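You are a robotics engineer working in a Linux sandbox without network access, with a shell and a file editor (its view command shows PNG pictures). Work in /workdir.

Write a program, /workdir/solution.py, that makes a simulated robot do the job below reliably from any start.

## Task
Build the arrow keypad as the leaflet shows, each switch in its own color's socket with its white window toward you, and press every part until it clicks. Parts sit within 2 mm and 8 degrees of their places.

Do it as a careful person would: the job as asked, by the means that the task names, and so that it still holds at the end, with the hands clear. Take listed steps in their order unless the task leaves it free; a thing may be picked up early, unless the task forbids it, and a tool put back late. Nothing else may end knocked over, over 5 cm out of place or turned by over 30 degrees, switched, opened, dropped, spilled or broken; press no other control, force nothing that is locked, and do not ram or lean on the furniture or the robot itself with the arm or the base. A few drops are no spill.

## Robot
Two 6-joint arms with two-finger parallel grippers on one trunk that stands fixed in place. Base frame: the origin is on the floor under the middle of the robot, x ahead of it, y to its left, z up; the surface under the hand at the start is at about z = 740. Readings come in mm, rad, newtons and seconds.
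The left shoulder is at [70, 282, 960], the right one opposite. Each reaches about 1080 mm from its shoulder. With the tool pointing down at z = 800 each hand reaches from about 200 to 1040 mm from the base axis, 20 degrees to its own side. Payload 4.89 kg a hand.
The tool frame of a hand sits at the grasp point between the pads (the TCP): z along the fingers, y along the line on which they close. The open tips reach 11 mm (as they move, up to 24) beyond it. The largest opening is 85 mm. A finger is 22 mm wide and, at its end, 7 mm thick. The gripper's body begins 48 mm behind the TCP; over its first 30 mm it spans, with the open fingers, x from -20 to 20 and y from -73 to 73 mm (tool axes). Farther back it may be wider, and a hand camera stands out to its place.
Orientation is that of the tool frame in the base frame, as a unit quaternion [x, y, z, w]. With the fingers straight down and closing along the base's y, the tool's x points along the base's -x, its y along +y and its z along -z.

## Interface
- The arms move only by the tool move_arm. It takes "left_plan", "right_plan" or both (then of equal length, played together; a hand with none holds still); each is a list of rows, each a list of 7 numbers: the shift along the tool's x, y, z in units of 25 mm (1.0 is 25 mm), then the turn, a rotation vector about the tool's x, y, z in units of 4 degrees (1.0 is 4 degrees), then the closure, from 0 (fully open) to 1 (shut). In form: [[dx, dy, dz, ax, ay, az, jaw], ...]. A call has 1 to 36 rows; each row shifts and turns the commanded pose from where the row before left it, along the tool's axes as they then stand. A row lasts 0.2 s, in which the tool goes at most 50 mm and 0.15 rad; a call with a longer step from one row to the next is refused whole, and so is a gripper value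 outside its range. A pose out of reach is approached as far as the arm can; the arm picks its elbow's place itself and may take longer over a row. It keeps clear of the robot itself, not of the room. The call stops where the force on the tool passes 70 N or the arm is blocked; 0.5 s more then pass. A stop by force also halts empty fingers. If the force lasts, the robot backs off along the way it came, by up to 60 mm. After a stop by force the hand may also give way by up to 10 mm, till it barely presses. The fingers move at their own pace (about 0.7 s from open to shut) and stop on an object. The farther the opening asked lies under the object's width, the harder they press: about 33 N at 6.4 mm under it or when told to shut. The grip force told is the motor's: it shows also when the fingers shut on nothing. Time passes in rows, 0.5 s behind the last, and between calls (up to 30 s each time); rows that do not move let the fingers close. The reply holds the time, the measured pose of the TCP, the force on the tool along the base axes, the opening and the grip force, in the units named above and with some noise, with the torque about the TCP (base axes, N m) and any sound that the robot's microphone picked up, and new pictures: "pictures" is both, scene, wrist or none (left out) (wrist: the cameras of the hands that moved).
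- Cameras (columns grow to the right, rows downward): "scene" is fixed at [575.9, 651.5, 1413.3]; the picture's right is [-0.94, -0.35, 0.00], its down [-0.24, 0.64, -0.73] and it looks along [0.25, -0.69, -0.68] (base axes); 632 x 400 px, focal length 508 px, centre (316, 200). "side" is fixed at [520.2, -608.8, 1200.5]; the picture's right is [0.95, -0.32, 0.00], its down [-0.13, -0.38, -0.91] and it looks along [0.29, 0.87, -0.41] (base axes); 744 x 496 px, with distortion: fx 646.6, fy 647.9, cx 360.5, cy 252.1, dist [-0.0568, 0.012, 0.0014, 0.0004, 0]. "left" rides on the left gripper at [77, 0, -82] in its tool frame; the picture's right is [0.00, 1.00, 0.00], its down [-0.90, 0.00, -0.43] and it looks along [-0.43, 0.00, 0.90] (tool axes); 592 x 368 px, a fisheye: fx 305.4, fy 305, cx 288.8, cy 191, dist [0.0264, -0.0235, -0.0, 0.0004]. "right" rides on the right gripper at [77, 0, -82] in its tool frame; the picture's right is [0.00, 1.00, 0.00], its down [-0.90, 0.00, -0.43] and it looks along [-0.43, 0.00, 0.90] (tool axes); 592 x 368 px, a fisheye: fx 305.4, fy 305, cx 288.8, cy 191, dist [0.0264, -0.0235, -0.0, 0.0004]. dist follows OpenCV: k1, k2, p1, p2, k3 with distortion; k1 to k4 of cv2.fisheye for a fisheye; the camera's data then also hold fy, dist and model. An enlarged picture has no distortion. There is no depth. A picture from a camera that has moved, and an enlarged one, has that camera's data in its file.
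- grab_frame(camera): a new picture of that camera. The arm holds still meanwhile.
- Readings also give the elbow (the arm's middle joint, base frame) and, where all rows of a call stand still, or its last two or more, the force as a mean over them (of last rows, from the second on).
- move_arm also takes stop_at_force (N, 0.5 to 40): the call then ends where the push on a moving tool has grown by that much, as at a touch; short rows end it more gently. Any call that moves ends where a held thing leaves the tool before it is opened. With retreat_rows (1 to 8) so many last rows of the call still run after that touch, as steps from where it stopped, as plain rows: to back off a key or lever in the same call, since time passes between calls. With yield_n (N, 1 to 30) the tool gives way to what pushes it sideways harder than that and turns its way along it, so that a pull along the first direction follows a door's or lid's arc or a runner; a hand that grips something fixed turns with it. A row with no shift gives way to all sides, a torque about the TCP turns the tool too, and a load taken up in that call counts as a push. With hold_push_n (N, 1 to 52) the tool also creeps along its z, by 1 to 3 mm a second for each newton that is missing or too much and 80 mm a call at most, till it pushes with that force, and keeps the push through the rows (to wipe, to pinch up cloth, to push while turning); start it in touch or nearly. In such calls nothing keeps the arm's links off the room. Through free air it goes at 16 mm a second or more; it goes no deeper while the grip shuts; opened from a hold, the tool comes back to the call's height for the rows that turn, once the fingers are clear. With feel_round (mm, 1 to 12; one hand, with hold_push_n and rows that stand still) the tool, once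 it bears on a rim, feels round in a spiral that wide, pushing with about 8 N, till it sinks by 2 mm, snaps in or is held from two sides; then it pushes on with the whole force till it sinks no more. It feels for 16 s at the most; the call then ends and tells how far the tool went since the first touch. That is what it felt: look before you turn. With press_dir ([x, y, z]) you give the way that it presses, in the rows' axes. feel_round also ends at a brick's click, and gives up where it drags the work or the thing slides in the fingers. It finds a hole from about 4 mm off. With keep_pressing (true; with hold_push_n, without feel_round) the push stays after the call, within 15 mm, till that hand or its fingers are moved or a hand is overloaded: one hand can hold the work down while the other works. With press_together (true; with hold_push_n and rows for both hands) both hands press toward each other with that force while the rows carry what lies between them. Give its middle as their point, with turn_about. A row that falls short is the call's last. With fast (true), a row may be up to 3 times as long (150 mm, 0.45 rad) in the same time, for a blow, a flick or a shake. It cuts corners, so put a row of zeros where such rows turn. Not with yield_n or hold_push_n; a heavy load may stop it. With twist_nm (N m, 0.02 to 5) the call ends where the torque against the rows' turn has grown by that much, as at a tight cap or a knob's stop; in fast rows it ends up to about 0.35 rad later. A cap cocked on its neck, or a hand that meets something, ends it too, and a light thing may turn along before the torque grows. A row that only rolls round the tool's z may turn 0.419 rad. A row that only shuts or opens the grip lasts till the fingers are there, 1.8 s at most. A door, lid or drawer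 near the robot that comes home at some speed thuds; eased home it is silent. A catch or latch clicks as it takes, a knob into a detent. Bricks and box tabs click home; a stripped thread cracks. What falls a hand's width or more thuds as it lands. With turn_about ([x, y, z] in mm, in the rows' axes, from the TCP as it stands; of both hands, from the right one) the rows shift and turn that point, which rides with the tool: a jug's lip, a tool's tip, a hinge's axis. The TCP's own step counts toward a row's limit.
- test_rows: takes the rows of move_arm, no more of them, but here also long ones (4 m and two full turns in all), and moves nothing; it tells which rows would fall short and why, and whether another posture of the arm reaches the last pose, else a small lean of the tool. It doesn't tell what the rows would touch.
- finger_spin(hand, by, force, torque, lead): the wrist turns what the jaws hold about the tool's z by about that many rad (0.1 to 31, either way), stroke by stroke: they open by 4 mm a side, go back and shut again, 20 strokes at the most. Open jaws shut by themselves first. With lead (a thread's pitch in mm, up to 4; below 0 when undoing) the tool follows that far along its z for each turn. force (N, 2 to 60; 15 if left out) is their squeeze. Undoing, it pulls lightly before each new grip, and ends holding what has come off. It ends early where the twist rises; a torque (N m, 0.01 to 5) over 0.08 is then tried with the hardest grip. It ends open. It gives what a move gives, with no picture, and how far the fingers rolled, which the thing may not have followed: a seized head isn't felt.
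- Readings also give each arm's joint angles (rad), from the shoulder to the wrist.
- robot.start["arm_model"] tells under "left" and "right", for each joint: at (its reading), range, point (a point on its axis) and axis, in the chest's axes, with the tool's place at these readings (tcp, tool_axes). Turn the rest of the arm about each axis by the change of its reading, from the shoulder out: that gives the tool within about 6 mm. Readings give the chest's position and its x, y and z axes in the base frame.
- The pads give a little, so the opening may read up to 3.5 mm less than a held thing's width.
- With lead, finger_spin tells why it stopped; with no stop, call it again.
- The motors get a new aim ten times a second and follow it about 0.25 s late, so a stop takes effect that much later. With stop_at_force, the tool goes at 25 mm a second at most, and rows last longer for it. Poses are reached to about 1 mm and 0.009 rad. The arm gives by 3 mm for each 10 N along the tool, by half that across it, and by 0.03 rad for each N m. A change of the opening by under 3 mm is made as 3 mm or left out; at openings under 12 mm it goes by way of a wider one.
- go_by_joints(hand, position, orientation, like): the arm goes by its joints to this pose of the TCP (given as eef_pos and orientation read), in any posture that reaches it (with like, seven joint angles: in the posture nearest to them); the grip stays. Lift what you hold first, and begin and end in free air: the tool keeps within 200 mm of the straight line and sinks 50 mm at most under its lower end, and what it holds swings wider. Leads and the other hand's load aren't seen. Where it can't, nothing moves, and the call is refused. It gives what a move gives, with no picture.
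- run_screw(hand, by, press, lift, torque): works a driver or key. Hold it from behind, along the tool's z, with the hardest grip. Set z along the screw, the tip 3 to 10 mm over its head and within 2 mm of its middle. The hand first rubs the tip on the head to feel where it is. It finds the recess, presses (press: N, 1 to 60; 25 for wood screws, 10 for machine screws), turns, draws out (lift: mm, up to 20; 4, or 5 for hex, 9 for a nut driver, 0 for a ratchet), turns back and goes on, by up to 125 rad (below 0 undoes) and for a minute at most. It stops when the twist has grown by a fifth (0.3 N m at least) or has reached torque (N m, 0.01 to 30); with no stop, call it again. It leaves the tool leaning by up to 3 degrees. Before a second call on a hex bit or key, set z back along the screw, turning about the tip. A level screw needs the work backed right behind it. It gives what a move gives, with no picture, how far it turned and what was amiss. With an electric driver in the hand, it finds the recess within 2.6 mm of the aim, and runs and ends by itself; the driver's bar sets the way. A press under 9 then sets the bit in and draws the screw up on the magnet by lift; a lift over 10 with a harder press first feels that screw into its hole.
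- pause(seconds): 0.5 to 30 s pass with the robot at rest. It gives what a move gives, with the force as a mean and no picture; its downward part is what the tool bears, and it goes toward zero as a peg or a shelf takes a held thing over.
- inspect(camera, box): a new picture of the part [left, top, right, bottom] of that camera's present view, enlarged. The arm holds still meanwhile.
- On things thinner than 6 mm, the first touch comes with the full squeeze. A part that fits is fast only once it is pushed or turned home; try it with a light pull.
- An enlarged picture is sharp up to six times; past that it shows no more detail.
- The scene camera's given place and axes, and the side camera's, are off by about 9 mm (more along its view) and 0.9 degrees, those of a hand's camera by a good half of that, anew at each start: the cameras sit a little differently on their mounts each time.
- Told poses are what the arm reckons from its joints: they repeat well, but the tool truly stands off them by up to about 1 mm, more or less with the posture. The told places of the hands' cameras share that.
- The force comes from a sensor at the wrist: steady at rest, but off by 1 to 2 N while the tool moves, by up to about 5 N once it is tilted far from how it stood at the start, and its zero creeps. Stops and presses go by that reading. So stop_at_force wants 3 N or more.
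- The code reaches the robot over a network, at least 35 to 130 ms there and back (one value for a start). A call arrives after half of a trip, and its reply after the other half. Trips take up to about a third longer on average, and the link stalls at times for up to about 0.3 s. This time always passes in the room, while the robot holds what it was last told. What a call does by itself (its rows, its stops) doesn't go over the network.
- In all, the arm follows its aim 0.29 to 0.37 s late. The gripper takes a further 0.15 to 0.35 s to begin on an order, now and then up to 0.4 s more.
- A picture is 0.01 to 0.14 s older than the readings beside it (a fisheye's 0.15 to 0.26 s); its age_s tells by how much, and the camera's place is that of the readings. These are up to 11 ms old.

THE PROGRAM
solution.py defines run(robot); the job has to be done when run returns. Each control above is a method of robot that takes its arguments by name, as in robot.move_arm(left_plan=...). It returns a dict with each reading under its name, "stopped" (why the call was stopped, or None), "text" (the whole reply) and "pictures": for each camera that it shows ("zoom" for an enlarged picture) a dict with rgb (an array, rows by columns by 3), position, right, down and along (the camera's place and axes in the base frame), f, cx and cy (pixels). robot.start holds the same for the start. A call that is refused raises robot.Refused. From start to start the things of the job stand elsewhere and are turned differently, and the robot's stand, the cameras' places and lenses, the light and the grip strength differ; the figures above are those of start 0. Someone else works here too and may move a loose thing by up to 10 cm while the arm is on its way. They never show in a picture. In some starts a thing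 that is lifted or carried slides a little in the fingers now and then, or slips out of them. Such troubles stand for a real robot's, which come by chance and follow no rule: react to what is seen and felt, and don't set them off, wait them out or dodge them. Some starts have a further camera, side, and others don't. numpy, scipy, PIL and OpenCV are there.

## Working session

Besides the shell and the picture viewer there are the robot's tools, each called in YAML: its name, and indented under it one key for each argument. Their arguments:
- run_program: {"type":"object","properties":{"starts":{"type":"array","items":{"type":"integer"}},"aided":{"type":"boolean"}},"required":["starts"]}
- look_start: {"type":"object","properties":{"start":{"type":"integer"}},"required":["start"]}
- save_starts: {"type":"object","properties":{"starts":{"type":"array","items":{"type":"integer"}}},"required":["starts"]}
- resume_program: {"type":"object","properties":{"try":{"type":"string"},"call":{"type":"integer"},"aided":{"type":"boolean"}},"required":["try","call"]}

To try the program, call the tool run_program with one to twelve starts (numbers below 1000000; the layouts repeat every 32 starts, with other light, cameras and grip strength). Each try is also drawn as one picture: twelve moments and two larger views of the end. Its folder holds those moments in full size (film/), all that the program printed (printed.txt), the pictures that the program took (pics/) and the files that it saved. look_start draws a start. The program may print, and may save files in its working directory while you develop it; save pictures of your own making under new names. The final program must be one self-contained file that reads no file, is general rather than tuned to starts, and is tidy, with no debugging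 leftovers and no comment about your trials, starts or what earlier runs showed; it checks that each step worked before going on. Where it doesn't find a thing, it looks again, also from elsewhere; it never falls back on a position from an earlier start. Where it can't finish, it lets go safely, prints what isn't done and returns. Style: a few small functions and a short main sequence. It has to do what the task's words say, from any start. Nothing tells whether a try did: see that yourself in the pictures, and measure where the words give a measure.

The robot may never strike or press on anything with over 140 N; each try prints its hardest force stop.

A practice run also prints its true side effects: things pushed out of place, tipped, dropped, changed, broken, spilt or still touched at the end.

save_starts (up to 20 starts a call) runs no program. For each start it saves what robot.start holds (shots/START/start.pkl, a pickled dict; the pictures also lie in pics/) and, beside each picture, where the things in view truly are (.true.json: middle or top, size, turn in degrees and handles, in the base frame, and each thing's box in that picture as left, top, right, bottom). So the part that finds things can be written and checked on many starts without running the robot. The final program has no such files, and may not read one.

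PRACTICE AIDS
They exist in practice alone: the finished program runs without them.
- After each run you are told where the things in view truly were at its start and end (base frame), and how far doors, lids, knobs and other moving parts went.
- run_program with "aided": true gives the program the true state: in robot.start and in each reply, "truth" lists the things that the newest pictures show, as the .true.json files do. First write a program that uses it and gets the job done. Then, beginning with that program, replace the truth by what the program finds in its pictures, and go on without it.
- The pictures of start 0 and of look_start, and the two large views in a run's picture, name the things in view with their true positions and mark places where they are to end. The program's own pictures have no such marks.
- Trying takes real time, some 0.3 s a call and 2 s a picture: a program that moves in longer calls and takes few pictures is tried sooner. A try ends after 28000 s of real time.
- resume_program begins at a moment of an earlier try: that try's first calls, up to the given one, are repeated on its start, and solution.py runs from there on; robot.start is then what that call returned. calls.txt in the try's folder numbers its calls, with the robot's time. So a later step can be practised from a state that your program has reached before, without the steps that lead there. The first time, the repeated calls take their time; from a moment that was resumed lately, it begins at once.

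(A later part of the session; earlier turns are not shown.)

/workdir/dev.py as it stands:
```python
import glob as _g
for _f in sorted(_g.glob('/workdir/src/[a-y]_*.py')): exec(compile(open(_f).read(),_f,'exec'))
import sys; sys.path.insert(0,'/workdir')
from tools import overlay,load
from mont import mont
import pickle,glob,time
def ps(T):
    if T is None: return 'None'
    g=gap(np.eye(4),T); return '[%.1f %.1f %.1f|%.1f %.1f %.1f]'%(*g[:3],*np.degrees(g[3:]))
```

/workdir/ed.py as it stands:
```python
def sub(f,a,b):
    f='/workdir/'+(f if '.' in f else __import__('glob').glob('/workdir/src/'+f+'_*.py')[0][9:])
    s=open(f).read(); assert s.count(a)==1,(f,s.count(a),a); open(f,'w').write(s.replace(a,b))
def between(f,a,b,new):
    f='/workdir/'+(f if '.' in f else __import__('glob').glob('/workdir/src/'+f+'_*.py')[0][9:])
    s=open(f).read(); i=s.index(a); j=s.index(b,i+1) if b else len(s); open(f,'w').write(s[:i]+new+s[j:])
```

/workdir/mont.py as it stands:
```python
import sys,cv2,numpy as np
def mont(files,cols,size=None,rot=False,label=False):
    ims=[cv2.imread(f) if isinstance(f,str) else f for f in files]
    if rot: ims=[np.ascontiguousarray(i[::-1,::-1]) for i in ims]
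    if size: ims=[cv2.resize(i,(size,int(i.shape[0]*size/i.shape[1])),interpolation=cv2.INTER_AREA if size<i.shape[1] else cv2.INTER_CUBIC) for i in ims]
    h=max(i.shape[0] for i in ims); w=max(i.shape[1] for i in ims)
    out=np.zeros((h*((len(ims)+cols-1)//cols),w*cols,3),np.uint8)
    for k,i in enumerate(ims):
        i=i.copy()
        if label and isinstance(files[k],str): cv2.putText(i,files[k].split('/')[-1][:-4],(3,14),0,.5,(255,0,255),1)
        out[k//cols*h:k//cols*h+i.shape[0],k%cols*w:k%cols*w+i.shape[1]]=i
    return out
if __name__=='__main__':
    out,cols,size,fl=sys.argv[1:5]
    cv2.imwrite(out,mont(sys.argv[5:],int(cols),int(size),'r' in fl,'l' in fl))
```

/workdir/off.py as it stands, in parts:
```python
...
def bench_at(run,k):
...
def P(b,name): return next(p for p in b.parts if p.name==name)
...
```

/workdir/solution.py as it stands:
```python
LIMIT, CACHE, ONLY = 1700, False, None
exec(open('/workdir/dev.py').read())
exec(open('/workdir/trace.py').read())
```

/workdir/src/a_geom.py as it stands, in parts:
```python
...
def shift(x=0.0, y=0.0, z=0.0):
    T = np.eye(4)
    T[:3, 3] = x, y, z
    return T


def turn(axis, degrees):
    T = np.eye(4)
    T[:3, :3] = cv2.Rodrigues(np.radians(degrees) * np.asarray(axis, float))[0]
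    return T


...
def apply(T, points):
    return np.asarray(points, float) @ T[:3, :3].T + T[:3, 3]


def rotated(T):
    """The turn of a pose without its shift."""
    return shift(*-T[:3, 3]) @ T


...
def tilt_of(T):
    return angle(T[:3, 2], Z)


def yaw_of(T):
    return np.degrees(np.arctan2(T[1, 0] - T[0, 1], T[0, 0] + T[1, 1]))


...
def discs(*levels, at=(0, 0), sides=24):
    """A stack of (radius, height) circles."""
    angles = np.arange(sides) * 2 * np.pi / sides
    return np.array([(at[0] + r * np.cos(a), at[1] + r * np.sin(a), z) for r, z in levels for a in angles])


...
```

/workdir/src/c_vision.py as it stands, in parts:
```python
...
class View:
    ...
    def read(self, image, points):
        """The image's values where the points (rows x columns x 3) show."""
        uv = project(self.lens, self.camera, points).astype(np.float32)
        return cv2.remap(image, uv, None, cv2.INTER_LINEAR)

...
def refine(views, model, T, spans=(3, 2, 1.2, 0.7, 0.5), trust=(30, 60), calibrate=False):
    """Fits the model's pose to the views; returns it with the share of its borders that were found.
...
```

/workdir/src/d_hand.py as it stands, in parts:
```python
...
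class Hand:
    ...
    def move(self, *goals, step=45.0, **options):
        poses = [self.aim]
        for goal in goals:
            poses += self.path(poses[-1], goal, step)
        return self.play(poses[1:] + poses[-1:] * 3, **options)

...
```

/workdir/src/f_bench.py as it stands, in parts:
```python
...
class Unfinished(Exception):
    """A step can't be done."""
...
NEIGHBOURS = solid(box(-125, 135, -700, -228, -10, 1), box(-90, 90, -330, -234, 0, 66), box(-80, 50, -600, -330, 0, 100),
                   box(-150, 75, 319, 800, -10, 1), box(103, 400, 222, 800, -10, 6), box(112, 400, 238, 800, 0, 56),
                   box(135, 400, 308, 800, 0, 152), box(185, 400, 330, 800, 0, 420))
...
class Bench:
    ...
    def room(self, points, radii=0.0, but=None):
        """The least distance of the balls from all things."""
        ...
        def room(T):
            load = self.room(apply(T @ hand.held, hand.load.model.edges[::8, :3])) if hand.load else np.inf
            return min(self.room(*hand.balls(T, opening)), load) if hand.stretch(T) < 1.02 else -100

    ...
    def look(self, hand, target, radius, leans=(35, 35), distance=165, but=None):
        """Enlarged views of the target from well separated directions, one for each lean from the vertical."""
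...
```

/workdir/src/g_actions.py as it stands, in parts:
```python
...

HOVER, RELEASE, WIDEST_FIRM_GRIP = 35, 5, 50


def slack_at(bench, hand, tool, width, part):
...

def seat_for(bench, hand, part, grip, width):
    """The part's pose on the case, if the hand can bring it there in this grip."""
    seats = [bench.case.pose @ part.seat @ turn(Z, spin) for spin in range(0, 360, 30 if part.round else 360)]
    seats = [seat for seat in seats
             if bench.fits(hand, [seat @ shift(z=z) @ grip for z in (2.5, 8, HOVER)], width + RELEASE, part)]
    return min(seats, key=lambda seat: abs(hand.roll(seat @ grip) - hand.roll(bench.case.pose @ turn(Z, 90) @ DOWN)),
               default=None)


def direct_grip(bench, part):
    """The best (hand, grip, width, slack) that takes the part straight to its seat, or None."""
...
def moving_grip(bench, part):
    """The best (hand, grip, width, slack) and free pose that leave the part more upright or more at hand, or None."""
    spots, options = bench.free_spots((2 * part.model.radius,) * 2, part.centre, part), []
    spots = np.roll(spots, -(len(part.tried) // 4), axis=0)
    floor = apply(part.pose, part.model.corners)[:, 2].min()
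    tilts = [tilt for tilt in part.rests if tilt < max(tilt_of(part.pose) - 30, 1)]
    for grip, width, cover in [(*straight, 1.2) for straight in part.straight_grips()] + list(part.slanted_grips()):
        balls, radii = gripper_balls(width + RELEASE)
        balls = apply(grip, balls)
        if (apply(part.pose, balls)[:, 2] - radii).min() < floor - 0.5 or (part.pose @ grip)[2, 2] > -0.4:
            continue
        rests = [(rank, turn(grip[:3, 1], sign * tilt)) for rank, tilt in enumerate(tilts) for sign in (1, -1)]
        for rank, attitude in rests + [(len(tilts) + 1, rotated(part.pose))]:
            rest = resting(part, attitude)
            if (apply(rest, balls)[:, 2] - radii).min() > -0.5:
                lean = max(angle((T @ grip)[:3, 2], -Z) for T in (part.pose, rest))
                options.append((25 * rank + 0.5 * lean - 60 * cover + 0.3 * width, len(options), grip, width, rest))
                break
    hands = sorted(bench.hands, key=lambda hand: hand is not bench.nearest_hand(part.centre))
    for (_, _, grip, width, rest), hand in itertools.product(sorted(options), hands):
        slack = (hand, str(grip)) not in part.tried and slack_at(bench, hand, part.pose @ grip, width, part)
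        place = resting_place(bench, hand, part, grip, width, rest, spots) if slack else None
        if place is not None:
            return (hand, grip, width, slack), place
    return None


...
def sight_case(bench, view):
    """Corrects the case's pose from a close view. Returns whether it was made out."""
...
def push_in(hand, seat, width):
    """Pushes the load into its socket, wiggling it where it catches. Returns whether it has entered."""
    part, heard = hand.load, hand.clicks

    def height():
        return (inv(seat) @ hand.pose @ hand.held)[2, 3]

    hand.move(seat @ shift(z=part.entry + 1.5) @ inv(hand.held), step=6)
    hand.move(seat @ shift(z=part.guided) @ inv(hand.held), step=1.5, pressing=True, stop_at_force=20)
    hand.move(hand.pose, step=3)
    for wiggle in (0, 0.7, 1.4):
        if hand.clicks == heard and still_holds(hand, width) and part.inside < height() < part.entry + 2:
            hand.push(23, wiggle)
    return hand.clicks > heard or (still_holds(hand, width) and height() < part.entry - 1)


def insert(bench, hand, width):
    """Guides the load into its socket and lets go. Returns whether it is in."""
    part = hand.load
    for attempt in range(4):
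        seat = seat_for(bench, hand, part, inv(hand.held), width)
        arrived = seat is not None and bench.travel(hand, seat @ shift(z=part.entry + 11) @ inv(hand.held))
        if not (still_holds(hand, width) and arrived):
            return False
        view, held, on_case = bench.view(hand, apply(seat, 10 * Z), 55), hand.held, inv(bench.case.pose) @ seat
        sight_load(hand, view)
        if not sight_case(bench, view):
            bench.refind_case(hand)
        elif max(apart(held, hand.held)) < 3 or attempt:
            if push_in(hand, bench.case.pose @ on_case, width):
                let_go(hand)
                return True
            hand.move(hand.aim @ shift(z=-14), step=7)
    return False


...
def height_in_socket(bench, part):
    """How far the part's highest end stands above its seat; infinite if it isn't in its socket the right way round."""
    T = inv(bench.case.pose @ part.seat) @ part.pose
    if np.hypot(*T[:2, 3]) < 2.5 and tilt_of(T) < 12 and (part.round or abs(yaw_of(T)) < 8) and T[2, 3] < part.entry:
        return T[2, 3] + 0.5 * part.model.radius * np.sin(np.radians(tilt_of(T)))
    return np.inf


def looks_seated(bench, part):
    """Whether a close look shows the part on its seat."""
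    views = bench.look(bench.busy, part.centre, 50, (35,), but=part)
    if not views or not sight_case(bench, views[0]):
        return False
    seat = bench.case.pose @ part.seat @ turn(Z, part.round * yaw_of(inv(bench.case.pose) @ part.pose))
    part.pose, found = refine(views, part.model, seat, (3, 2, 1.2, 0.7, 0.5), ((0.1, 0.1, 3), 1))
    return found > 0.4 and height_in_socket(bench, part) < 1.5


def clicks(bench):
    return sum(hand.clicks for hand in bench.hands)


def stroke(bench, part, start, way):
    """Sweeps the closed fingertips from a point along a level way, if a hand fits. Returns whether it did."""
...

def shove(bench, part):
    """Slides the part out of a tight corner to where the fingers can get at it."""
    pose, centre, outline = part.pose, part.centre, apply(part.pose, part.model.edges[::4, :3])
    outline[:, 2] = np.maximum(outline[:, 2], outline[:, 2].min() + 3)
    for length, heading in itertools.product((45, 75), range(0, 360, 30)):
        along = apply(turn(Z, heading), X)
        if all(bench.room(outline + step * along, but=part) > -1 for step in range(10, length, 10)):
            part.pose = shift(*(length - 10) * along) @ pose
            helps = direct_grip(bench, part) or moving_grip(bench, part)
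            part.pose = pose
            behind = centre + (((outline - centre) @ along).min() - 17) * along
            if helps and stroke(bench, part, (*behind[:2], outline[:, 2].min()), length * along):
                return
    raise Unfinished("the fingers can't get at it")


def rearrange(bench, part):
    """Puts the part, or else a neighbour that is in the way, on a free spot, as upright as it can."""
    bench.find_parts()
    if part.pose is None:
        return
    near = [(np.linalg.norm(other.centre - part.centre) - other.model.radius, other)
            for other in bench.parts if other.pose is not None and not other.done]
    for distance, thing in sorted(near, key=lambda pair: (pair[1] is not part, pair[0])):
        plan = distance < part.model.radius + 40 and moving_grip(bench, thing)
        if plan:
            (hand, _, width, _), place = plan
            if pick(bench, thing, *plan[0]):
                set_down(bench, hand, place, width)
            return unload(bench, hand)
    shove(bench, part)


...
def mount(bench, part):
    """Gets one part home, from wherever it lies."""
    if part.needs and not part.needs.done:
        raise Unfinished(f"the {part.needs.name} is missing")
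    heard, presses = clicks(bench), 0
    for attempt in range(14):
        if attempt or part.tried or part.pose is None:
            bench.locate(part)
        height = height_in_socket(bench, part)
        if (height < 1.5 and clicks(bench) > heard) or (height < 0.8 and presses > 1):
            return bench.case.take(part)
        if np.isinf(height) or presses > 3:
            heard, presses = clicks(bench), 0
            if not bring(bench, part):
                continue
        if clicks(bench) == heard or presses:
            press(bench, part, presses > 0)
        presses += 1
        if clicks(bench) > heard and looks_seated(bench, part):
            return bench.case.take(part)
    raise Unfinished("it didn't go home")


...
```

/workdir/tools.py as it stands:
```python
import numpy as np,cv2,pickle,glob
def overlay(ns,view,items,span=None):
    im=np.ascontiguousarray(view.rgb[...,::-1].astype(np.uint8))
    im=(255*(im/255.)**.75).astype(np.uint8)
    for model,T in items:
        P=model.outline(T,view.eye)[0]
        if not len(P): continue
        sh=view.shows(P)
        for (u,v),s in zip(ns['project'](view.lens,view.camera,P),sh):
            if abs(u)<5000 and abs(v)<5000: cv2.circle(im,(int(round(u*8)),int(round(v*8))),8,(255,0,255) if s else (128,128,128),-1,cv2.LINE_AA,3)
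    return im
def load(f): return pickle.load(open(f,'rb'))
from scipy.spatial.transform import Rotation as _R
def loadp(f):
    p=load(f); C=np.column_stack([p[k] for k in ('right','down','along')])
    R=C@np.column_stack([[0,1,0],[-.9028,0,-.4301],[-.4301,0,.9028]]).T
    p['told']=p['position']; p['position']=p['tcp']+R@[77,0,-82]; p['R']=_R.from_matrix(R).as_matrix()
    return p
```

```bash
cd /workdir && ls shots/13 shots/13/pics && python3 -c "
import json
d=json.load(open('shots/13/pics/000_scene.true.json'))
for t in (d if isinstance(d,list) else d.get('things',d)): print(str(t)[:200])
" | head -50; cat lg.sh raw.py | head -40; cat t1.py | head -30
```

```text
shots/13:
pics
start.pkl

shots/13/pics:
000_left.json
000_left.png
000_left.true.json
000_right.json
000_right.png
000_right.true.json
000_scene.json
000_scene.png
000_scene.true.json
000_side.json
000_side.png
000_side.true.json
{'name': 'keypad case', 'centre': [797.0, -17.0, 766.0], 'size': [172.0, 104.0, 33.0], 'yaw': 123.0, 'tilt': 0, 'foot_top_z': [750.0, 783.0], 'box': [331, 206, 443, 280]}
{'name': 'purple controller module', 'centre': [765.0, -218.0, 757.0], 'size': [21.0, 52.0, 13.0], 'yaw': -179.0, 'tilt': 0, 'foot_top_z': [750.0, 763.0], 'box': [424, 314, 456, 347]}
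{'name': 'display module', 'centre': [865.0, -148.0, 751.0], 'size': [44.0, 26.0, 13.0], 'yaw': 174.0, 'tilt': 15, 'foot_top_z': [739.0, 763.0], 'box': [450, 272, 479, 285]}
{'name': 'blue key switch', 'centre': [695.0, 182.0, 749.0], 'size': [16.0, 16.0, 19.0], 'yaw': 105.0, 'tilt': 0, 'foot_top_z': [740.0, 759.0], 'box': [283, 196, 295, 205]}
{'name': 'red key switch', 'centre': [574.0, 113.0, 749.0], 'size': [16.0, 16.0, 19.0], 'yaw': 146.0, 'tilt': 0, 'foot_top_z': [740.0, 759.0], 'box': [238, 234, 248, 245]}
{'name': 'yellow key switch', 'centre': [801.0, -254.0, 759.0], 'size': [16.0, 16.0, 19.0], 'yaw': -14.0, 'tilt': 0, 'foot_top_z': [750.0, 769.0], 'box': [468, 331, 483, 344]}
{'name': 'green key switch', 'centre': [806.0, 182.0, 749.0], 'size': [16.0, 16.0, 19.0], 'yaw': 146.0, 'tilt': 0, 'foot_top_z': [740.0, 759.0], 'box': [334, 180, 343, 189]}
{'name': 'blue keycap', 'centre': [619.0, -115.0, 748.0], 'size': [18.0, 18.0, 12.0], 'yaw': -109.0, 'tilt': 105, 'foot_top_z': [738.0, 758.0], 'box': [317, 311, 328, 327]}
{'name': 'red keycap', 'centre': [590.0, -128.0, 746.0], 'size': [18.0, 18.0, 12.0], 'yaw': 74.0, 'tilt': 0, 'foot_top_z': [740.0, 752.0], 'box': [302, 327, 316, 341]}
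{'name': 'yellow keycap', 'centre': [613.0, 253.0, 746.0], 'size': [18.0, 18.0, 12.0], 'yaw': 100.0, 'tilt': 0, 'foot_top_z': [740.0, 752.0], 'box': [232, 187, 244, 198]}
{'name': 'green keycap', 'centre': [748.0, 109.0, 756.0], 'size': [18.0, 18.0, 12.0], 'yaw': 107.0, 'tilt': 0, 'foot_top_z': [750.0, 762.0], 'box': [323, 205, 336, 216]}
{'name': 'knurled knob', 'centre': [648.0, -217.0, 758.0], 'size': [20.0, 20.0, 16.0], 'yaw': 124.0, 'tilt': 0, 'foot_top_z': [750.0, 766.0], 'box': [365, 349, 380, 367]}
{'name': 'knurled knob', 'centre': [580.0, -189.0, 748.0], 'size': [20.0, 20.0, 16.0], 'yaw': 33.0, 'tilt': 0, 'foot_top_z': [740.0, 756.0], 'box': [314, 357, 328, 375]}
{'name': 'blue usb lead', 'centre': [690.0, 290.0, 743.0], 'corners': [[769.0, 258.0, 745.0], [769.0, 322.0, 745.0], [631.0, 314.0, 742.0], [632.0, 273.0, 742.0]], 'top_z': 745.0, 'box': [234, 162, 30
{'name': 'green audio lead', 'centre': [690.0, 420.0, 743.0], 'corners': [[769.0, 388.0, 745.0], [769.0, 452.0, 745.0], [632.0, 438.0, 742.0], [632.0, 396.0, 742.0]], 'top_z': 745.0, 'box': [215, 136,
{'name': 'blue usb plug', 'centre': [792.0, 258.0, 745.0], 'size': [17.0, 10.0, 48.0], 'yaw': -90.0, 'tilt': 90, 'foot_top_z': [740.0, 750.0], 'box': [305, 164, 327, 174]}
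#!/bin/bash
# condensed log: drops routine lines
grep -v "survey ->\|spot_case\|touch\|find_parts (\|refine -> measure_case" $1/log.txt | awk '!/refine ->/ || $6<0.6' | awk '!/recognise ->/ || !/tilt [0-2] / || !/ (0\.[89]|1\.0)[0-9] at/' | sed 's/the force on the t[a-z]*/force/; s/play -> //; s/refine -> //; s/height_in_socket/H/' | cut -c1-${2:-135}
import sys,pickle,glob,cv2,numpy as np
from mont import mont
ims=[]
for a in sys.argv[3:]:
    run,k=a.rsplit(':',1); D=pickle.load(open(glob.glob('runs/%s/k%03d_*.pkl'%(run,int(k)))[0],'rb'))[0]
    for d in D:
        im=cv2.imdecode(d[0]['rgb'],1)[...,::-1]; im=np.ascontiguousarray((255*(im/255.)**.6).astype(np.uint8))
        cv2.putText(im,k,(5,25),0,.9,(255,0,255),2); ims.append(im)
cv2.imwrite('v/a.png',mont(ims,int(sys.argv[1]),int(sys.argv[2])))
exec(open('off.py').read())
b=bench_at('runs/018_start2',57); p=P(b,'green keycap')
for q in b.parts:
    if q is not p and 'knob' not in q.name: q.pose=None
b.travel=lambda h,g:(print('travel',h.side,ps(g)),True)[1]
for h in b.hands: h.move=lambda g,**k:(print('move',ps(g)),True)[1]
t=time.time(); shove(b,p); print(time.time()-t)
for f in ('runs/018_start0/k018_rec_back_knob.pkl','runs/018_start0/k091_rec_back_knob.pkl','runs/018_start0/k109_rec_back_knob.pkl'):
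    V,items,extra=views_of(f); (q,T),s=recognise(V,b.parts[-1:],extra[0]); print(round(s,2),T[:3,2].round(2),items[0][1][:3,2].round(2))
```

```bash
cd /workdir && cat > t3.py <<'E'
exec(open('dev.py').read())
import json
seen=set()
for f in sorted(glob.glob('runs/*/state_*.pkl'))[::-1]:
    n=int(f.split('start')[1].split('/')[0])%32
    if n in seen: continue
    seen.add(n); S=pickle.load(open(f,'rb'))
    T={}
    for g in glob.glob('shots/%d/pics/*.true.json'%n):
        d=json.load(open(g))
        for t in (d if isinstance(d,list) else d.get('things',d)): T[t['name']]=t
    o=[]
    for k,t in T.items():
        if 'lead' in k and 'corners' in t and k.startswith('blue'): o.append((k,apply(inv(S['mat']),t['corners'])[:,:2].round().astype(int).tolist()))
    print(n,o, [k for k in T if 'lead' in k] if n<3 else '')
E
python3 t3.py
```

```text
27 [] 
26 [] 
25 [('blue usb lead', [[12, 333], [12, 397], [-126, 389], [-125, 348]])] 
23 [] 
21 [('blue usb lead', [[14, 332], [14, 396], [-124, 388], [-123, 347]])] 
19 [] 
18 [('blue usb lead', [[14, 331], [14, 395], [-124, 387], [-123, 346]])] 
16 [('blue usb lead', [[12, 326], [12, 390], [-126, 382], [-125, 341]])] 
15 [('blue usb lead', [[13, 328], [13, 392], [-125, 384], [-124, 343]])] 
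14 [] 
13 [('blue usb lead', [[12, 331], [13, 395], [-125, 388], [-125, 347]])] 
11 [] 
9 [] 
7 [] 
6 [('blue usb lead', [[11, 328], [11, 392], [-127, 383], [-126, 342]])] 
5 [('blue usb lead', [[12, 330], [12, 394], [-126, 386], [-125, 345]])] 
4 [] 
2 [] []
10 [] 
0 [('blue usb lead', [[14, 326], [14, 390], [-124, 382], [-123, 341]])] ['blue usb lead']
3 [('blue usb lead', [[13, 329], [13, 393], [-125, 385], [-124, 344]])] 
28 [] 
12 [('blue usb lead', [[14, 332], [14, 396], [-124, 388], [-123, 347]])] 
1 [] []
```

```bash
cd /workdir && for r in runs/019_start* runs/018_start*; do echo "$r"; awk '/==== controller/{f=1} /==== blue switch/{f=0} f' $r/log.txt | grep -E "push_in|-> press|height_in" | sed 's/play -> //; s/the force on the t[a-z]*/force/' | cut -c1-130 | head -7; done 2>/dev/null | head -110
```

```text
runs/019_start11
 416  push_in r [True, 20] w20.9 F[ 0 -1  4] rel [0.2 -0.2 6.0|-0.1 -0.0 0.0]  
 423  push_in r [23] w20.9 F[-5 -4 23] rel [0.2 0.5 -0.6|0.1 -0.2 -0.2]  heard: snap
 430  height_in_socket -> 0.29
runs/019_start13
 431  push_in r [True, 20] w20.8 F[ 0 -1  3] rel [-0.3 0.5 5.3|0.1 -0.2 -0.3]  
 437  push_in r [23] w20.8 F[-2 -6 22] rel [-0.3 0.8 -1.1|0.3 -0.2 -0.3]  heard: snap
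 443  height_in_socket -> 0.38
runs/019_start14
 436  push_in r [True, 20] w20.8 F[0 0 3] rel [-0.1 0.6 5.8|0.3 -0.0 0.0]  
 442  push_in r [23] w20.8 F[-7 -4 22] rel [-0.3 0.6 2.3|0.6 -0.3 -0.1]  
 445  push_in r [23] w20.8 F[-7 -4 22] rel [-0.3 0.6 2.2|0.6 -0.3 -0.1]  
 449  push_in r [23] w20.8 F[-7 -3 23] rel [-0.3 0.6 1.9|0.6 -0.3 -0.2]  
 458  press r [26] w0.0 F[-8 -4 24] tip [-60.7   1.2  14.6]  
 478  height_in_socket -> 4.47
 486  press r [36] w0.0 F[-9 -6 37] tip [-59.9  15.4  15.2]  
runs/019_start15
 472  push_in l [True, 20] w20.7 F[0 1 4] rel [0.3 0.3 6.2|0.1 0.1 -0.2]  
 480  push_in l [23] w20.7 F[-8  3 23] rel [0.3 0.4 3.6|0.6 -0.0 -0.3]  
 485  push_in l [23] w20.7 F[-7  3 23] rel [0.3 0.5 3.5|0.7 -0.0 -0.3]  
 491  push_in l [23] w20.7 F[-7  3 23] rel [0.4 0.5 3.3|0.7 -0.0 -0.3]  
 503  press l [26] w0.0 F[-9  3 26] tip [-59.7   0.7  15.8]  
 524  height_in_socket -> 4.46
 527  press l [6] w0.0 F[0 0 1] tip [-59.9  16.2  21. ] STOP: 4 : force 
runs/019_start16
 366  push_in r [True, 20] w20.8 F[0 0 3] rel [-0.1 0.3 5.9|0.1 0.1 0.1]  
 374  push_in r [23] w20.8 F[-4 -3 24] rel [-0.1 0.9 -0.7|0.2 0.1 0.0]  heard: snap
 384  height_in_socket -> 0.36
runs/019_start18
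 346  push_in r [True, 20] w20.8 F[-1 -1  5] rel [-0.1 0.6 6.3|0.1 0.3 0.1]  
 354  push_in r [23] w20.8 F[-6 -4 22] rel [-0.1 0.8 5.7|0.6 0.1 0.1]  
 360  push_in r [23] w20.8 F[-7 -4 23] rel [-0.1 0.9 5.4|0.6 0.1 0.1]  
 366  push_in r [23] w20.8 F[-7 -4 22] rel [-0.1 0.9 4.6|0.5 0.1 0.1]  
 378  press r [26] w0.0 F[-10  -4  25] tip [-59.7   0.2  16.3]  
 395  height_in_socket -> 5.01
 398  press r [6] w0.0 F[0 0 2] tip [-60.2  14.8  21.4] STOP: 4 : force 
runs/019_start19
 346  push_in r [True, 20] w20.9 F[ 1 -2  4] rel [-0.0 -0.1 5.8|0.0 -0.2 0.3]  
 352  push_in r [23] w20.9 F[-4 -6 22] rel [-0.2 0.5 -0.7|0.2 -0.1 0.0]  heard: snap
 361  height_in_socket -> 0.20
runs/019_start21
 428  push_in r [True, 20] w20.8 F[ 0 -2  3] rel [0.0 0.2 6.1|0.0 0.2 0.1]  
 433  push_in r [23] w20.8 F[-4 -5 22] rel [-0.1 1.0 -0.5|0.1 0.2 -0.0]  heard: snap
 439  height_in_socket -> 0.38
runs/019_start23
 432  push_in r [True, 20] w20.8 F[0 0 4] rel [-0.1 0.2 5.7|-0.1 -0.1 -0.2]  
 437  push_in r [23] w20.8 F[-6 -5 24] rel [-0.2 0.3 -0.1|0.2 -0.2 -0.2]  heard: snap
 487  height_in_socket -> 0.01
runs/019_start25
 348  push_in l [True, 20] w21.1 F[-1  1  4] rel [-0.2 -0.3 6.0|-0.0 -0.1 -0.1]  
 358  push_in l [23] w21.1 F[-3  2 22] rel [-0.1 0.6 -0.3|0.2 0.1 0.0]  heard: snap
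 368  height_in_socket -> 0.27
runs/019_start26
 421  push_in r [True, 20] w20.7 F[0 2 3] rel [-0.1 0.1 5.9|-0.0 -0.1 0.0]  
 428  push_in r [23] w20.7 F[-6 -1 23] rel [-0.0 0.7 -0.3|0.1 -0.1 -0.1]  heard: snap
 434  height_in_socket -> 0.55
runs/019_start27
 380  push_in r [True, 20] w20.6 F[0 0 3] rel [0.4 0.4 6.1|-0.1 0.0 0.1]  
 386  push_in r [23] w20.6 F[-4 -4 21] rel [0.2 0.7 -0.8|0.0 0.0 -0.0]  heard: snap
 393  height_in_socket -> 0.30
runs/018_start0
 284  push_in l [True, 20] w20.8 F[0 0 3] rel [0.0 0.6 6.1|0.2 -0.2 0.3]  
 291  push_in l [23] w20.8 F[-2  3 23] rel [0.2 0.9 0.0|0.2 -0.1 0.1]  heard: snap
 298  height_in_socket -> 0.66
runs/018_start10
 250  push_in r [True, 20] w20.7 F[ 0 -1  3] rel [-0.1 0.4 5.7|-0.1 -0.1 -0.2]  
 256  push_in r [23] w20.7 F[-2 -2 17] rel [-0.1 0.4 -1.0|-0.1 -0.1 -0.2]  heard: snap
 263  height_in_socket -> 0.95
runs/018_start2
 351  push_in r [True, 20] w20.9 F[ 1 -1  5] rel [0.2 0.2 6.1|-0.1 0.1 0.2]  
 356  push_in r [23] w20.9 F[-2 -4 22] rel [-0.0 0.6 0.9|0.3 0.1 0.2]  heard: snap
 362  height_in_socket -> 0.51
runs/018_start4
 338  push_in r [True, 20] w20.7 F[0 0 3] rel [0.1 0.6 6.0|0.2 -0.1 0.1]  
 343  push_in r [23] w10.0 F[ -5 -14  23] rel [3.2 1.2 1.1|0.2 -0.1 -0.1]  heard: snap
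 378  height_in_socket -> 0.01
runs/018_start5
 364  push_in r [True, 20] w20.7 F[-2 -1  5] rel [0.0 0.6 5.9|0.1 -0.1 -0.1]  
 370  push_in r [23] w20.7 F[-6 -2 22] rel [0.0 0.7 -0.0|0.1 -0.1 -0.1]  heard: snap
 376  height_in_socket -> 0.50
runs/018_start6
 262  push_in r [True, 20] w21.3 F[ 0 -1  4] rel [-0.1 0.1 5.2|0.1 0.2 0.2]  
 267  push_in r [23] w21.3 F[-5 -3 23] rel [-0.1 0.7 -0.2|0.3 0.4 0.2]  heard: snap
 273  height_in_socket -> 0.94
runs/018_start7
 277  push_in r [True, 20] w20.8 F[0 0 4] rel [-0.0 -0.2 5.8|0.1 0.2 -0.2]  
 285  push_in r [23] w20.8 F[-2 -2 23] rel [-0.0 0.9 -0.9|0.3 0.2 -0.2]  heard: snap
 291  height_in_socket -> 0.22
runs/018_start9
 306  push_in r [True, 20] w20.7 F[ 0 -1  3] rel [-0.2 -0.5 6.2|-0.1 -0.0 -0.3]  
 313  push_in r [23] w20.7 F[-5 -4 23] rel [-0.2 0.8 -0.5|0.1 0.1 -0.3]  heard: snap
 319  height_in_socket -> 0.33
```

```bash
cd /workdir && python3 sm.py runs/019_start* | cut -c1-330; grep -h "looks_seated found" runs/01[89]_start*/log.txt | awk '{for(i=1;i<=NF;i++) if($i=="found") print $(i+1)}' | sort -n | head -12 | tr '\n' ' '
```

```text
## 019_start11
  pre mc mc fp
  d@282 fp pick(dR,9) set0 loc pick(dR,0) i6.1 P5.4 P5.2 P-0.3* H-0.13
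  bs@430 fp pick(bsR,45) set0 loc pick(bsR,0) i1.5 press* H0.39
  rk@717 pick(rkR,0) slid i1.2 press* H-0.20
  yk@758 fp pick(ykR,49) set179 loc fp pick(ykR,36) set105 loc fp pick(ykL,21) set24 loc pick(ykR,0) i1.9 press* H-0.20
## 019_start13
  pre mc mc fp pick(cL,0) set0 mc
  d@316 fp pick(dR,9) set0 loc pick(dR,0) i6.0 P-0.4* H-0.12
  bs@444 pick(bsR,0) i1.5 press* looks_s0.39:k039 loc rec0.64:k040 mc H0.32
  ys@566 fp pick(ysR,0) set0 loc pick(ysR,0) i2.1 press* H-0.01
  bk@729 fp pick(bkR,21) set24 loc pick(bkR,0) slid i1.4 press* H-0.04
  yk@882 fp nogrip SHOVE
  gk@909 pick(gkL,0) slid i2.6 P0.2* H-0.12
## 019_start14
  pre mc mc fp pick(cL,5) set0 mc
  d@319 pick(dR,0) <travel 23 : the held thing lef> travelX LOST insX loc fp pick(dR,15) i6.2 P5.0 P4.7 P-0.6* H-0.10
  c@415 pick(cR,0) i5.8 P2.3 P2.2 P1.9 press loc mc H4.47 press loc mc H5.41 press* H0.55
  bs@518 pick(bsL,0) slid i1.5 press* H0.33
  ys@611 pick(ysL,0) <travel 13 : the held thing lef> travelX LOST insX loc fp fp pick(ysL,19) set75 slid loc fp pick(ysR,33) set0 loc pick(ysR,0) slid i1.7 press* H0.29
  gk@1074 pick(gkR,0) slid i0.6 press* H-0.06
  bk@1115 pick(bkR,0) <travel 13 : the held thing lef> travelX LOST insX loc fp pick(bkR,0) i0.6 press* H-0.03
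  fk@1193 pick(fkR,0) slid i5.7 P-3.7* H-0.08
## 019_start15
  pre mc mc rec0.03:k017 rec0.29:k019 rec0.03:k020 fp['back knob']
  d@293 pick(dL,0) <travel 4 : the held thing left> travelX LOST insX loc fp pick(dR,0) i5.5 P-1.0* H-0.18
  c@386 fp pick(cR,18) set0 loc pick(cL,0) i6.2 P3.6 P3.5 P3.3 press loc mc H4.46 press press loc mc H6.41 press* H-0.32
  ys@665 fp pick(ysR,12) set0 loc pick(ysL,0) i1.5 press* H-0.11
  yk@939 fp pick(ykL,36) set105 loc fp pick(ykR,33) set12 loc pick(ykR,0) sight_l0.18:k086 slid i1.5 press* H-0.46
  gk@1157 fp pick(gkL,6) set0 loc pick(gkL,0) i1.2 press* H-0.30
  fk@1295 pick(fkL,0) slid i7.0 P-1.0* H-0.27
## 019_start16
  pre mc mc rec0.15:k014 rec0.72:k017 fp
  c@344 pick(cR,0) i5.9 P-0.7* looks_s0.47:k030 H0.36
  bs@384 pick(bsR,0) slid insX set0 slid loc pick(bsR,0) i1.3 press* H-0.16
  ys@510 pick(ysR,0) pick0.00:k046 X loc rec0.03:k047 fp fp pick(ysL,7) set75 slid loc fp pick(ysL,13) set75 slid loc fp pick(ysR,7) set75 loc fp pick(ysL,34) set0 loc pick(ysR,0) i1.6 press* H-0.06
  gs@871 pick(gsR,0) slid i1.5 press* H-0.27
  bk@921 fp pick(bkL,0) set0 loc pick(bkR,0) i0.6 press* H-0.11
  gk@1153 fp pick(gkL,0) set0 loc pick(gkR,0) i0.6 press* H-0.21
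## 019_start18
  pre mc mc rec0.70:k015 fp
  c@319 pick(cR,0) i6.3 P5.7 P5.4 P4.6 press loc mc H5.01 press press loc mc H6.81 press* looks_s0.40:k033 H-0.51
  yk@711 pick(ykL,0) slid i1.8 press* H-0.04
  fk@857 fp pick(fkL,30) set0 loc pick(fkR,0) i1.0 press* H-0.03
## 019_start19
  pre mc mc fp pick(cL,2) set0 mc
  ys@434 pick(ysR,0) insX set0 loc pick(ysL,0) insX set0 loc pick(ysR,0) i1.5 press* H0.38
  yk@686 pick(ykR,0) slid i1.1 press* H-0.03
## 019_start21
  pre mc mc rec0.03:k014 rec0.45:k017 rec0.41:k018 fp['blue keycap'] pick(cL,1) set0 mc
  bk@605 loc fp pick(bkL,0) i2.2 P0.0* H0.10
  rk@701 pick(rkL,0) slid i1.1 press* H-0.03
  gk@793 fp pick(gkL,0) set0 loc pick(gkL,0) i2.4 P0.1* H-0.05
  bk@908 fp pick(bkR,2) set92 loc fp pick(bkR,30) set0 loc fp pick(bkL,60) set90 loc fp pick(bkR,54) set0 loc pick(bkR,0) i1.1 press* H-0.02
## 019_start23
  pre mc mc rec0.73:k012 rec0.47:k015 rec0.40:k016 fp pick(cL,0) set0 mc
  d@369 pick(dL,0) i5.7 P4.7 P-0.5* H-0.28
  c@404 pick(cR,0) i5.7 P-0.1* looks_s0.26:k033 loc rec0.58:k034 rec0.70:k035 mc H0.01
  rs@522 fp pick(rsL,0) set0 loc pick(rsL,0) slid i1.8 press* H-0.07
  rk@749 fp pick(rkL,0) set0 <travel 9 : the held thing left> travelX setX LOST loc fp pick(rkL,0) i2.5 P0.3* H-0.23
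  gk@923 fp nogrip SHOVE
  bk@952 pick(bkR,0) i0.7 press press* H0.04
## 019_start25
  pre mc mc rec0.03:k011 fp
  d@270 pick(dL,0) i5.9 P4.9 P-0.6* H-0.10
  rs@412 pick(rsL,0) slid i2.0 press* H-0.02
  bk@544 fp pick(bkR,6) set0 loc pick(bkR,0) i0.9 press* H-0.13
  rk@656 pick(rkL,0) slid i2.6 P0.2* H-0.23
  yk@700 fp pick(ykL,0) set0 loc pick(ykL,0) i2.4 P2.0 press* H-0.06
  gk@820 fp pick(gkR,36) set105 loc fp pick(gkL,33) set12 loc pick(gkR,0) i1.7 press* H0.02
  fk@1091 pick(fkR,0) slid i6.8 P-3.8* H-0.20
## 019_start26
  pre mc mc rec0.71:k009 fp pick(cL,0) set0 mc
  d@319 fp pick(dR,3) set0 loc pick(dR,0) i5.9 P-0.1* H0.00
  bs@434 fp pick(bsR,6) set0 <travel 29 : the held thing lef> travelX setX LOST loc fp fp pick(bsR,13) set75 loc fp pick(bsL,27) set0 <travel 32 : the held thing lef> travelX setX LOST loc fp fp pick(bsR,7) set75 slid loc fp pick(bsL,7) set75 slid loc fp pick(bsL,13) set75 loc fp pick(bsR,34) set0 loc pick(bsR,0) slid insX set0 
  ys@1080 pick(ysR,0) slid i1.4 press* H0.01
  bk@1155 pick(bkL,0) slid i1.4 press* H-0.05
  rk@1191 fp pick(rkL,6) set0 loc pick(rkL,0) i1.0 press* H-0.08
  yk@1270 fp pick(ykL,6) set0 loc pick(ykL,0) i1.8 press* H-0.06
  gk@1348 pick(gkL,0) slid slid i2.7 P0.6* H-0.12
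## 019_start27
  pre mc mc fp pick(cL,0) set0 mc
  ys@470 fp pick(ysL,24) <pick 6 : the force on the to> X loc fp pick(ysL,8) set75 slid loc fp pick(ysR,33) pick0.00:k049 X loc rec0.03:k050 fp fp pick(ysR,25) set75 loc fp pick(ysL,33) set0 loc pick(ysL,0) i1.4 press* H0.02
  rk@970 fp pick(rkL,6) set0 slid loc pick(rkL,0) slid i1.6 press* H0.05
  yk@1094 fp pick(ykR,0) set0 loc pick(ykR,0) slid i1.4 press* H0.08
0.26 0.39 0.40 0.47 0.51 0.53 0.55 0.55 0.56 0.57 0.57 0.58 
```

```bash
cd /workdir && ls runs/019_start14/k0[23]*.pkl runs/019_start18/k0[23]*.pkl runs/019_start15/k0[34]*.pkl| sed 's/runs.019_//' | tr '\n' ' '; awk '/==== controller/{f=1} /==== blue switch/{f=0} f' runs/019_start18/log.txt | cut -c1-150 | tail -32
```

```text
start14/k020_measure_case.pkl start14/k021_pick.pkl start14/k022_survey.pkl start14/k023_rec_display.pkl start14/k024_pick.pkl start14/k025_sight_load.pkl start14/k026_sight_case.pkl start14/k027_sight_case.pkl start14/k028_looks_seated.pkl start14/k029_pick.pkl start14/k030_sight_load.pkl start14/k031_sight_case.pkl start14/k032_rec_controller.pkl start14/k033_measure_case.pkl start14/k034_rec_controller.pkl start14/k035_measure_case.pkl start14/k036_sight_case.pkl start14/k037_looks_seated.pkl start14/k038_pick.pkl start14/k039_sight_load.pkl start15/k030_survey.pkl start15/k031_pick.pkl start15/k032_sight_load.pkl start15/k033_rec_controller.pkl start15/k034_pick.pkl start15/k035_sight_load.pkl start15/k036_sight_case.pkl start15/k037_rec_controller.pkl start15/k038_measure_case.pkl start15/k039_rec_controller.pkl start15/k040_measure_case.pkl start15/k041_sight_case.pkl start15/k042_looks_seated.pkl start15/k043_pick.pkl start15/k044_sight_load.pkl start15/k045_sight_case.pkl start15/k046_sight_case.pkl start15/k047_looks_seated.pkl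 start15/k048_pick.pkl start15/k049_sight_load.pkl start18/k020_pick.pkl start18/k021_sight_load.pkl start18/k022_sight_case.pkl start18/k023_sight_case.pkl start18/k024_looks_seated.pkl start18/k025_pick.pkl start18/k026_sight_load.pkl start18/k027_sight_case.pkl start18/k028_rec_controller.pkl start18/k029_measure_case.pkl start18/k030_rec_controller.pkl start18/k031_measure_case.pkl start18/k032_sight_case.pkl start18/k033_looks_seated.pkl start18/k034_pick.pkl start18/k035_sight_load.pkl start18/k036_sight_case.pkl start18/k037_sight_case.pkl start18/k038_looks_seated.pkl start18/k039_pick.pkl  319 mount ==== controller
 319  pick controller right w21 slack 18 lean 0 roll 12
 323   refine -> pick found 0.87 d[0.0 0.0 0.6|0.1 0.1 -0.1] k025
 330  pick -> w20.8
 340  refine -> sight_load found 0.79 d[0.2 0.0 -0.1|-0.4 -0.2 0.5] k026
 340  refine -> sight_case found 0.68 d[0.0 0.1 -0.5|-0.2 0.2 -0.0] k027
 346  play -> push_in r [True, 20] w20.8 F[-1 -1  5] rel [-0.1 0.6 6.3|0.1 0.3 0.1]  
 354  play -> push_in r [23] w20.8 F[-6 -4 22] rel [-0.1 0.8 5.7|0.6 0.1 0.1]  
 360  play -> push_in r [23] w20.8 F[-7 -4 23] rel [-0.1 0.9 5.4|0.6 0.1 0.1]  
 366  play -> push_in r [23] w20.8 F[-7 -4 22] rel [-0.1 0.9 4.6|0.5 0.1 0.1]  
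 378  play -> press r [26] w0.0 F[-10  -4  25] tip [-59.7   0.2  16.3]  
 380  locate controller
 387   recognise -> controller 0.90 at [757.  40. 783.] tilt 4 yaw -90 of 1 k028
 395   refine -> measure_case found 0.75 d[0.5 0.1 0.0|0.1 0.0 -0.2] k029
 395   measure_case -> True right [755.8 -19.8 769.8|-0.2 0.0 -90.0] mount [0.6 -2.8 -4.5|0.5 0.3 -0.4]
 395  height_in_socket -> 5.01
 398  play -> press r [6] w0.0 F[0 0 2] tip [-60.2  14.8  21.4] STOP: 4 : the force on the to 
 404  play -> press r [36] w0.0 F[-10  -6  36] tip [-60.4  15.1  16.1]  
 407  locate controller
 415   recognise -> controller 0.89 at [757.  40. 783.] tilt 9 yaw -90 of 1 k030
 424   refine -> measure_case found 0.75 d[0.0 0.1 -0.1|-0.0 0.0 -0.0] k031
 424   measure_case -> True right [755.8 -19.7 769.8|-0.2 0.0 -90.1] mount [0.6 -2.8 -4.5|0.5 0.3 -0.4]
 424  height_in_socket -> 6.81
 433  play -> press r [36] w0.0 F[-6 -4 35] tip [-60.2 -12.5  11.3]  heard: snap
 437  refine -> sight_case found 0.93 d[0.0 0.0 -0.0|-0.0 -0.0 -0.0] k032
 437  refine -> looks_seated found 0.40 d[0.0 -0.0 -0.5|0.0 -0.0 -0.0] k033
 437  height_in_socket -> -0.51
```

```bash
cd /workdir && cat > e1.py <<'E'
from ed import *
sub('f','box(-150, 75, 319, 800, -10, 1), box(103','box(-150, 75, 405, 800, -10, 1), box(-108, 75, 321, 405, -10, 1),\n                   discs((38, -10), (38, 1), at=(-105, 362), sides=12), box(103')
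sub('g','''def seat_for(bench, hand, part, grip, width):''','''def seat_for(bench, hand, part, grip, width, margin=0.0):''')
sub('g','''for z in (2.5, 8, HOVER)], width + RELEASE, part)]''','''for z in (2.5, 8, HOVER)], width + RELEASE, part, margin)]''')
sub('g','''seat = seat_for(bench, hand, part, inv(hand.held), width)''','''seat = seat_for(bench, hand, part, inv(hand.held), width, -1.5)''')
sub('g','''rests + [(len(tilts) + 1, rotated(part.pose))]''','''rests + [(len(tilts) + 4, rotated(part.pose))]''')
sub('g','range(14)','range(20)')
sub('g','''    hand.move(seat @ shift(z=part.entry + 1.5) @ inv(hand.held), step=6)
''','''    if part.guided > part.inside:
        seat = seat @ shift(y=-PUSH_DRIFT)
    hand.move(seat @ shift(z=part.entry + 1.5) @ inv(hand.held), step=6)
''')
sub('g','HOVER, RELEASE, WIDEST_FIRM_GRIP = 35, 5, 50\n','HOVER, RELEASE, WIDEST_FIRM_GRIP = 35, 5, 50\nPUSH_DRIFT = 0.4  # mm that the hand gives outward under a hard push\n')
between('g','def looks_seated','def clicks','''def looks_seated(bench, part):
    """Whether a close look, or else a few from other sides, show the part on its seat."""
    for leans, enough in (((35,), 0.4), ((20, 45, 45), 0.25)):
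        views = bench.look(bench.busy, part.centre, 50, leans, but=part)
        if views and sight_case(bench, views[0]):
            seat = bench.case.pose @ part.seat @ turn(Z, part.round * yaw_of(inv(bench.case.pose) @ part.pose))
            T, found = refine(views, part.model, seat, (3, 2, 1.2, 0.7, 0.5), ((0.1, 0.1, 3), 1))
            if found > enough:
                part.pose = T
                return height_in_socket(bench, part) < 1.5
    return False


''')
between('g','def shove','def rearrange','''def shove(bench, part):
    """Slides the part out of a tight corner; by choice to a place where the fingers are sure to get at it."""
    pose, centre, outline = part.pose, part.centre, apply(part.pose, part.model.edges[::4, :3])
    low, high = outline[:, 2].min() + 3, outline[:, 2].max() - 3
    outline[:, 2] = np.maximum(outline[:, 2], low)
    for choosy, length, heading in itertools.product((True, False), (45, 75), range(0, 360, 30)):
        along = apply(turn(Z, heading + 90 * len(part.tried)), X)
        if all(bench.room(outline + step * along, but=part) > -1 for step in range(10, length, 10)):
            part.pose = shift(*(length - 10) * along) @ pose
            helps = not choosy or direct_grip(bench, part) or moving_grip(bench, part)
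            part.pose = pose
            behind = centre + (((outline - centre) @ along).min() - 17) * along
            if helps and any(stroke(bench, part, (*behind[:2], z), length * along) for z in np.linspace(low, high, 3)):
                return
    raise Unfinished("the fingers can't get at it")


''')
E
python3 e1.py && cat > t1.py <<'E'
exec(open('off.py').read())
for run,k,name in (('runs/019_start13',12,'yellow keycap'),('runs/019_start23',10,'green keycap'),('runs/018_start2',57,'green keycap')):
    b=bench_at(run,k); p=P(b,name)
    S=pickle.load(open(glob.glob(run+'/state_*.pkl')[0],'rb'))
    for q in b.parts:
        if q is not p and 'knob' not in q.name: q.pose=None
    print(run,ps(inv(b.mat)@p.pose),tilt_of(p.pose))
    t=time.time(); d=direct_grip(b,p); m=moving_grip(b,p); print(' direct',bool(d),'moving',m and (m[0][0].side,m[0][2:],ps(m[1])),time.time()-t)
    b.travel=lambda h,g:(print('travel',h.side,ps(g)),True)[1]
    for h in b.hands: h.move=lambda g,**k:(print('move',ps(g)),True)[1]
    t=time.time()
    try: shove(b,p)
    except Unfinished as e: print(e)
    print(time.time()-t)
E
python3 t1.py
```

```text
runs/019_start13 [-142.7 326.6 -10.5|-0.0 -0.0 100.5] 0.005050552904588687
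 direct False moving ('left', (18, 18), '[658.0 -48.0 750.0|0.0 0.0 60.0]') 0.35030031204223633
travel left [627.9 228.6 801.5|173.9 46.6 -0.0]
move [627.9 228.6 766.5|173.9 46.6 -0.0]
move [605.4 267.6 766.5|173.9 46.6 -0.0]
move [549.3 285.2 1068.9|0.2 -180.0 0.2]
0.035251617431640625
runs/019_start23 [-16.4 217.9 -1.3|-25.3 -51.5 -118.5] 46.86305267064541
 direct False moving None 0.598909854888916
travel left [714.5 189.6 819.3|-155.9 90.0 0.0]
move [714.5 189.6 784.3|-155.9 90.0 0.0]
move [753.5 212.1 784.3|-155.9 90.0 0.0]
move [629.1 234.6 1074.3|0.0 180.0 0.0]
0.4007112979888916
runs/018_start2 [129.3 184.6 -0.0|85.2 73.2 55.0] 105.65404067666137
 direct False moving ('right', (18, 5), '[726.1 6.5 759.8|25.0 -132.0 -100.3]') 1.1714375019073486
travel left [890.2 185.5 801.0|-117.6 -117.6 -18.6]
move [890.2 185.5 766.0|-117.6 -117.6 -18.6]
move [890.2 140.5 766.0|-117.6 -117.6 -18.6]
move [528.8 186.3 1130.5|0.0 180.0 0.0]
0.5157992839813232
```

```bash
cd /workdir && cat > e1.py <<'E'
from ed import *
between('g','def shove','def rearrange','''def shove(bench, part):
    """Slides the part out of a tight corner; by choice to a place where the fingers are sure to get at it."""
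    pose, centre, outline = part.pose, part.centre, apply(part.pose, part.model.edges[::4, :3])
    levels = np.linspace(outline[:, 2].min() + 3, outline[:, 2].max() - 3, 4)
    outline[:, 2] = np.maximum(outline[:, 2], levels[0])
    tries = [(True, levels[0])] + [(False, level) for level in levels]
    for (choosy, level), length, heading in itertools.product(tries, (45, 75), range(0, 360, 30)):
        along = apply(turn(Z, heading), X)
        if all(bench.room(outline + step * along, but=part) > -1 for step in range(10, length, 10)):
            part.pose = shift(*(length - 10) * along) @ pose
            helps = not choosy or direct_grip(bench, part) or moving_grip(bench, part)
            part.pose = pose
            behind = centre + (((outline - centre) @ along).min() - 17) * along
            if helps and stroke(bench, part, (*behind[:2], level), length * along):
                return
    raise Unfinished("the fingers can't get at it")


''')
E
python3 e1.py && python3 t1.py | sed -n 8,14p
cat > build.py <<'E'
import glob
head='''"""Builds the arrow keypad: display and controller, switches, keycaps, knobs.

The hand cameras find the case and the parts by fitting their known shapes to close pictures. Each part is set upright
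if need be, carried to its socket, pressed till it clicks, and then looked at to see that it sits on its seat.
"""

'''
body='\n\n\n'.join(open(f).read().strip('\n') for f in sorted(glob.glob('/workdir/src/[a-y]_*.py')))
open('/workdir/final.py','w').write(head+body+'\n')
E
python3 build.py && cp solution.py devsol.py && python3 -m pyflakes final.py; wc final.py; awk 'length>125' final.py | wc -l; cp final.py solution.py
```

```text
runs/019_start23 [-16.4 217.9 -1.3|-25.3 -51.5 -118.5] 46.86305267064541
 direct False moving None 0.6097984313964844
travel left [740.6 175.0 813.5|0.0 180.0 -0.0]
move [740.6 175.0 778.5|0.0 180.0 -0.0]
move [740.6 220.0 778.5|0.0 180.0 -0.0]
move [629.1 234.6 1074.3|0.0 180.0 0.0]
5.010677099227905
 1416  9241 72266 final.py
3
python3.13: No module named pyflakes
```

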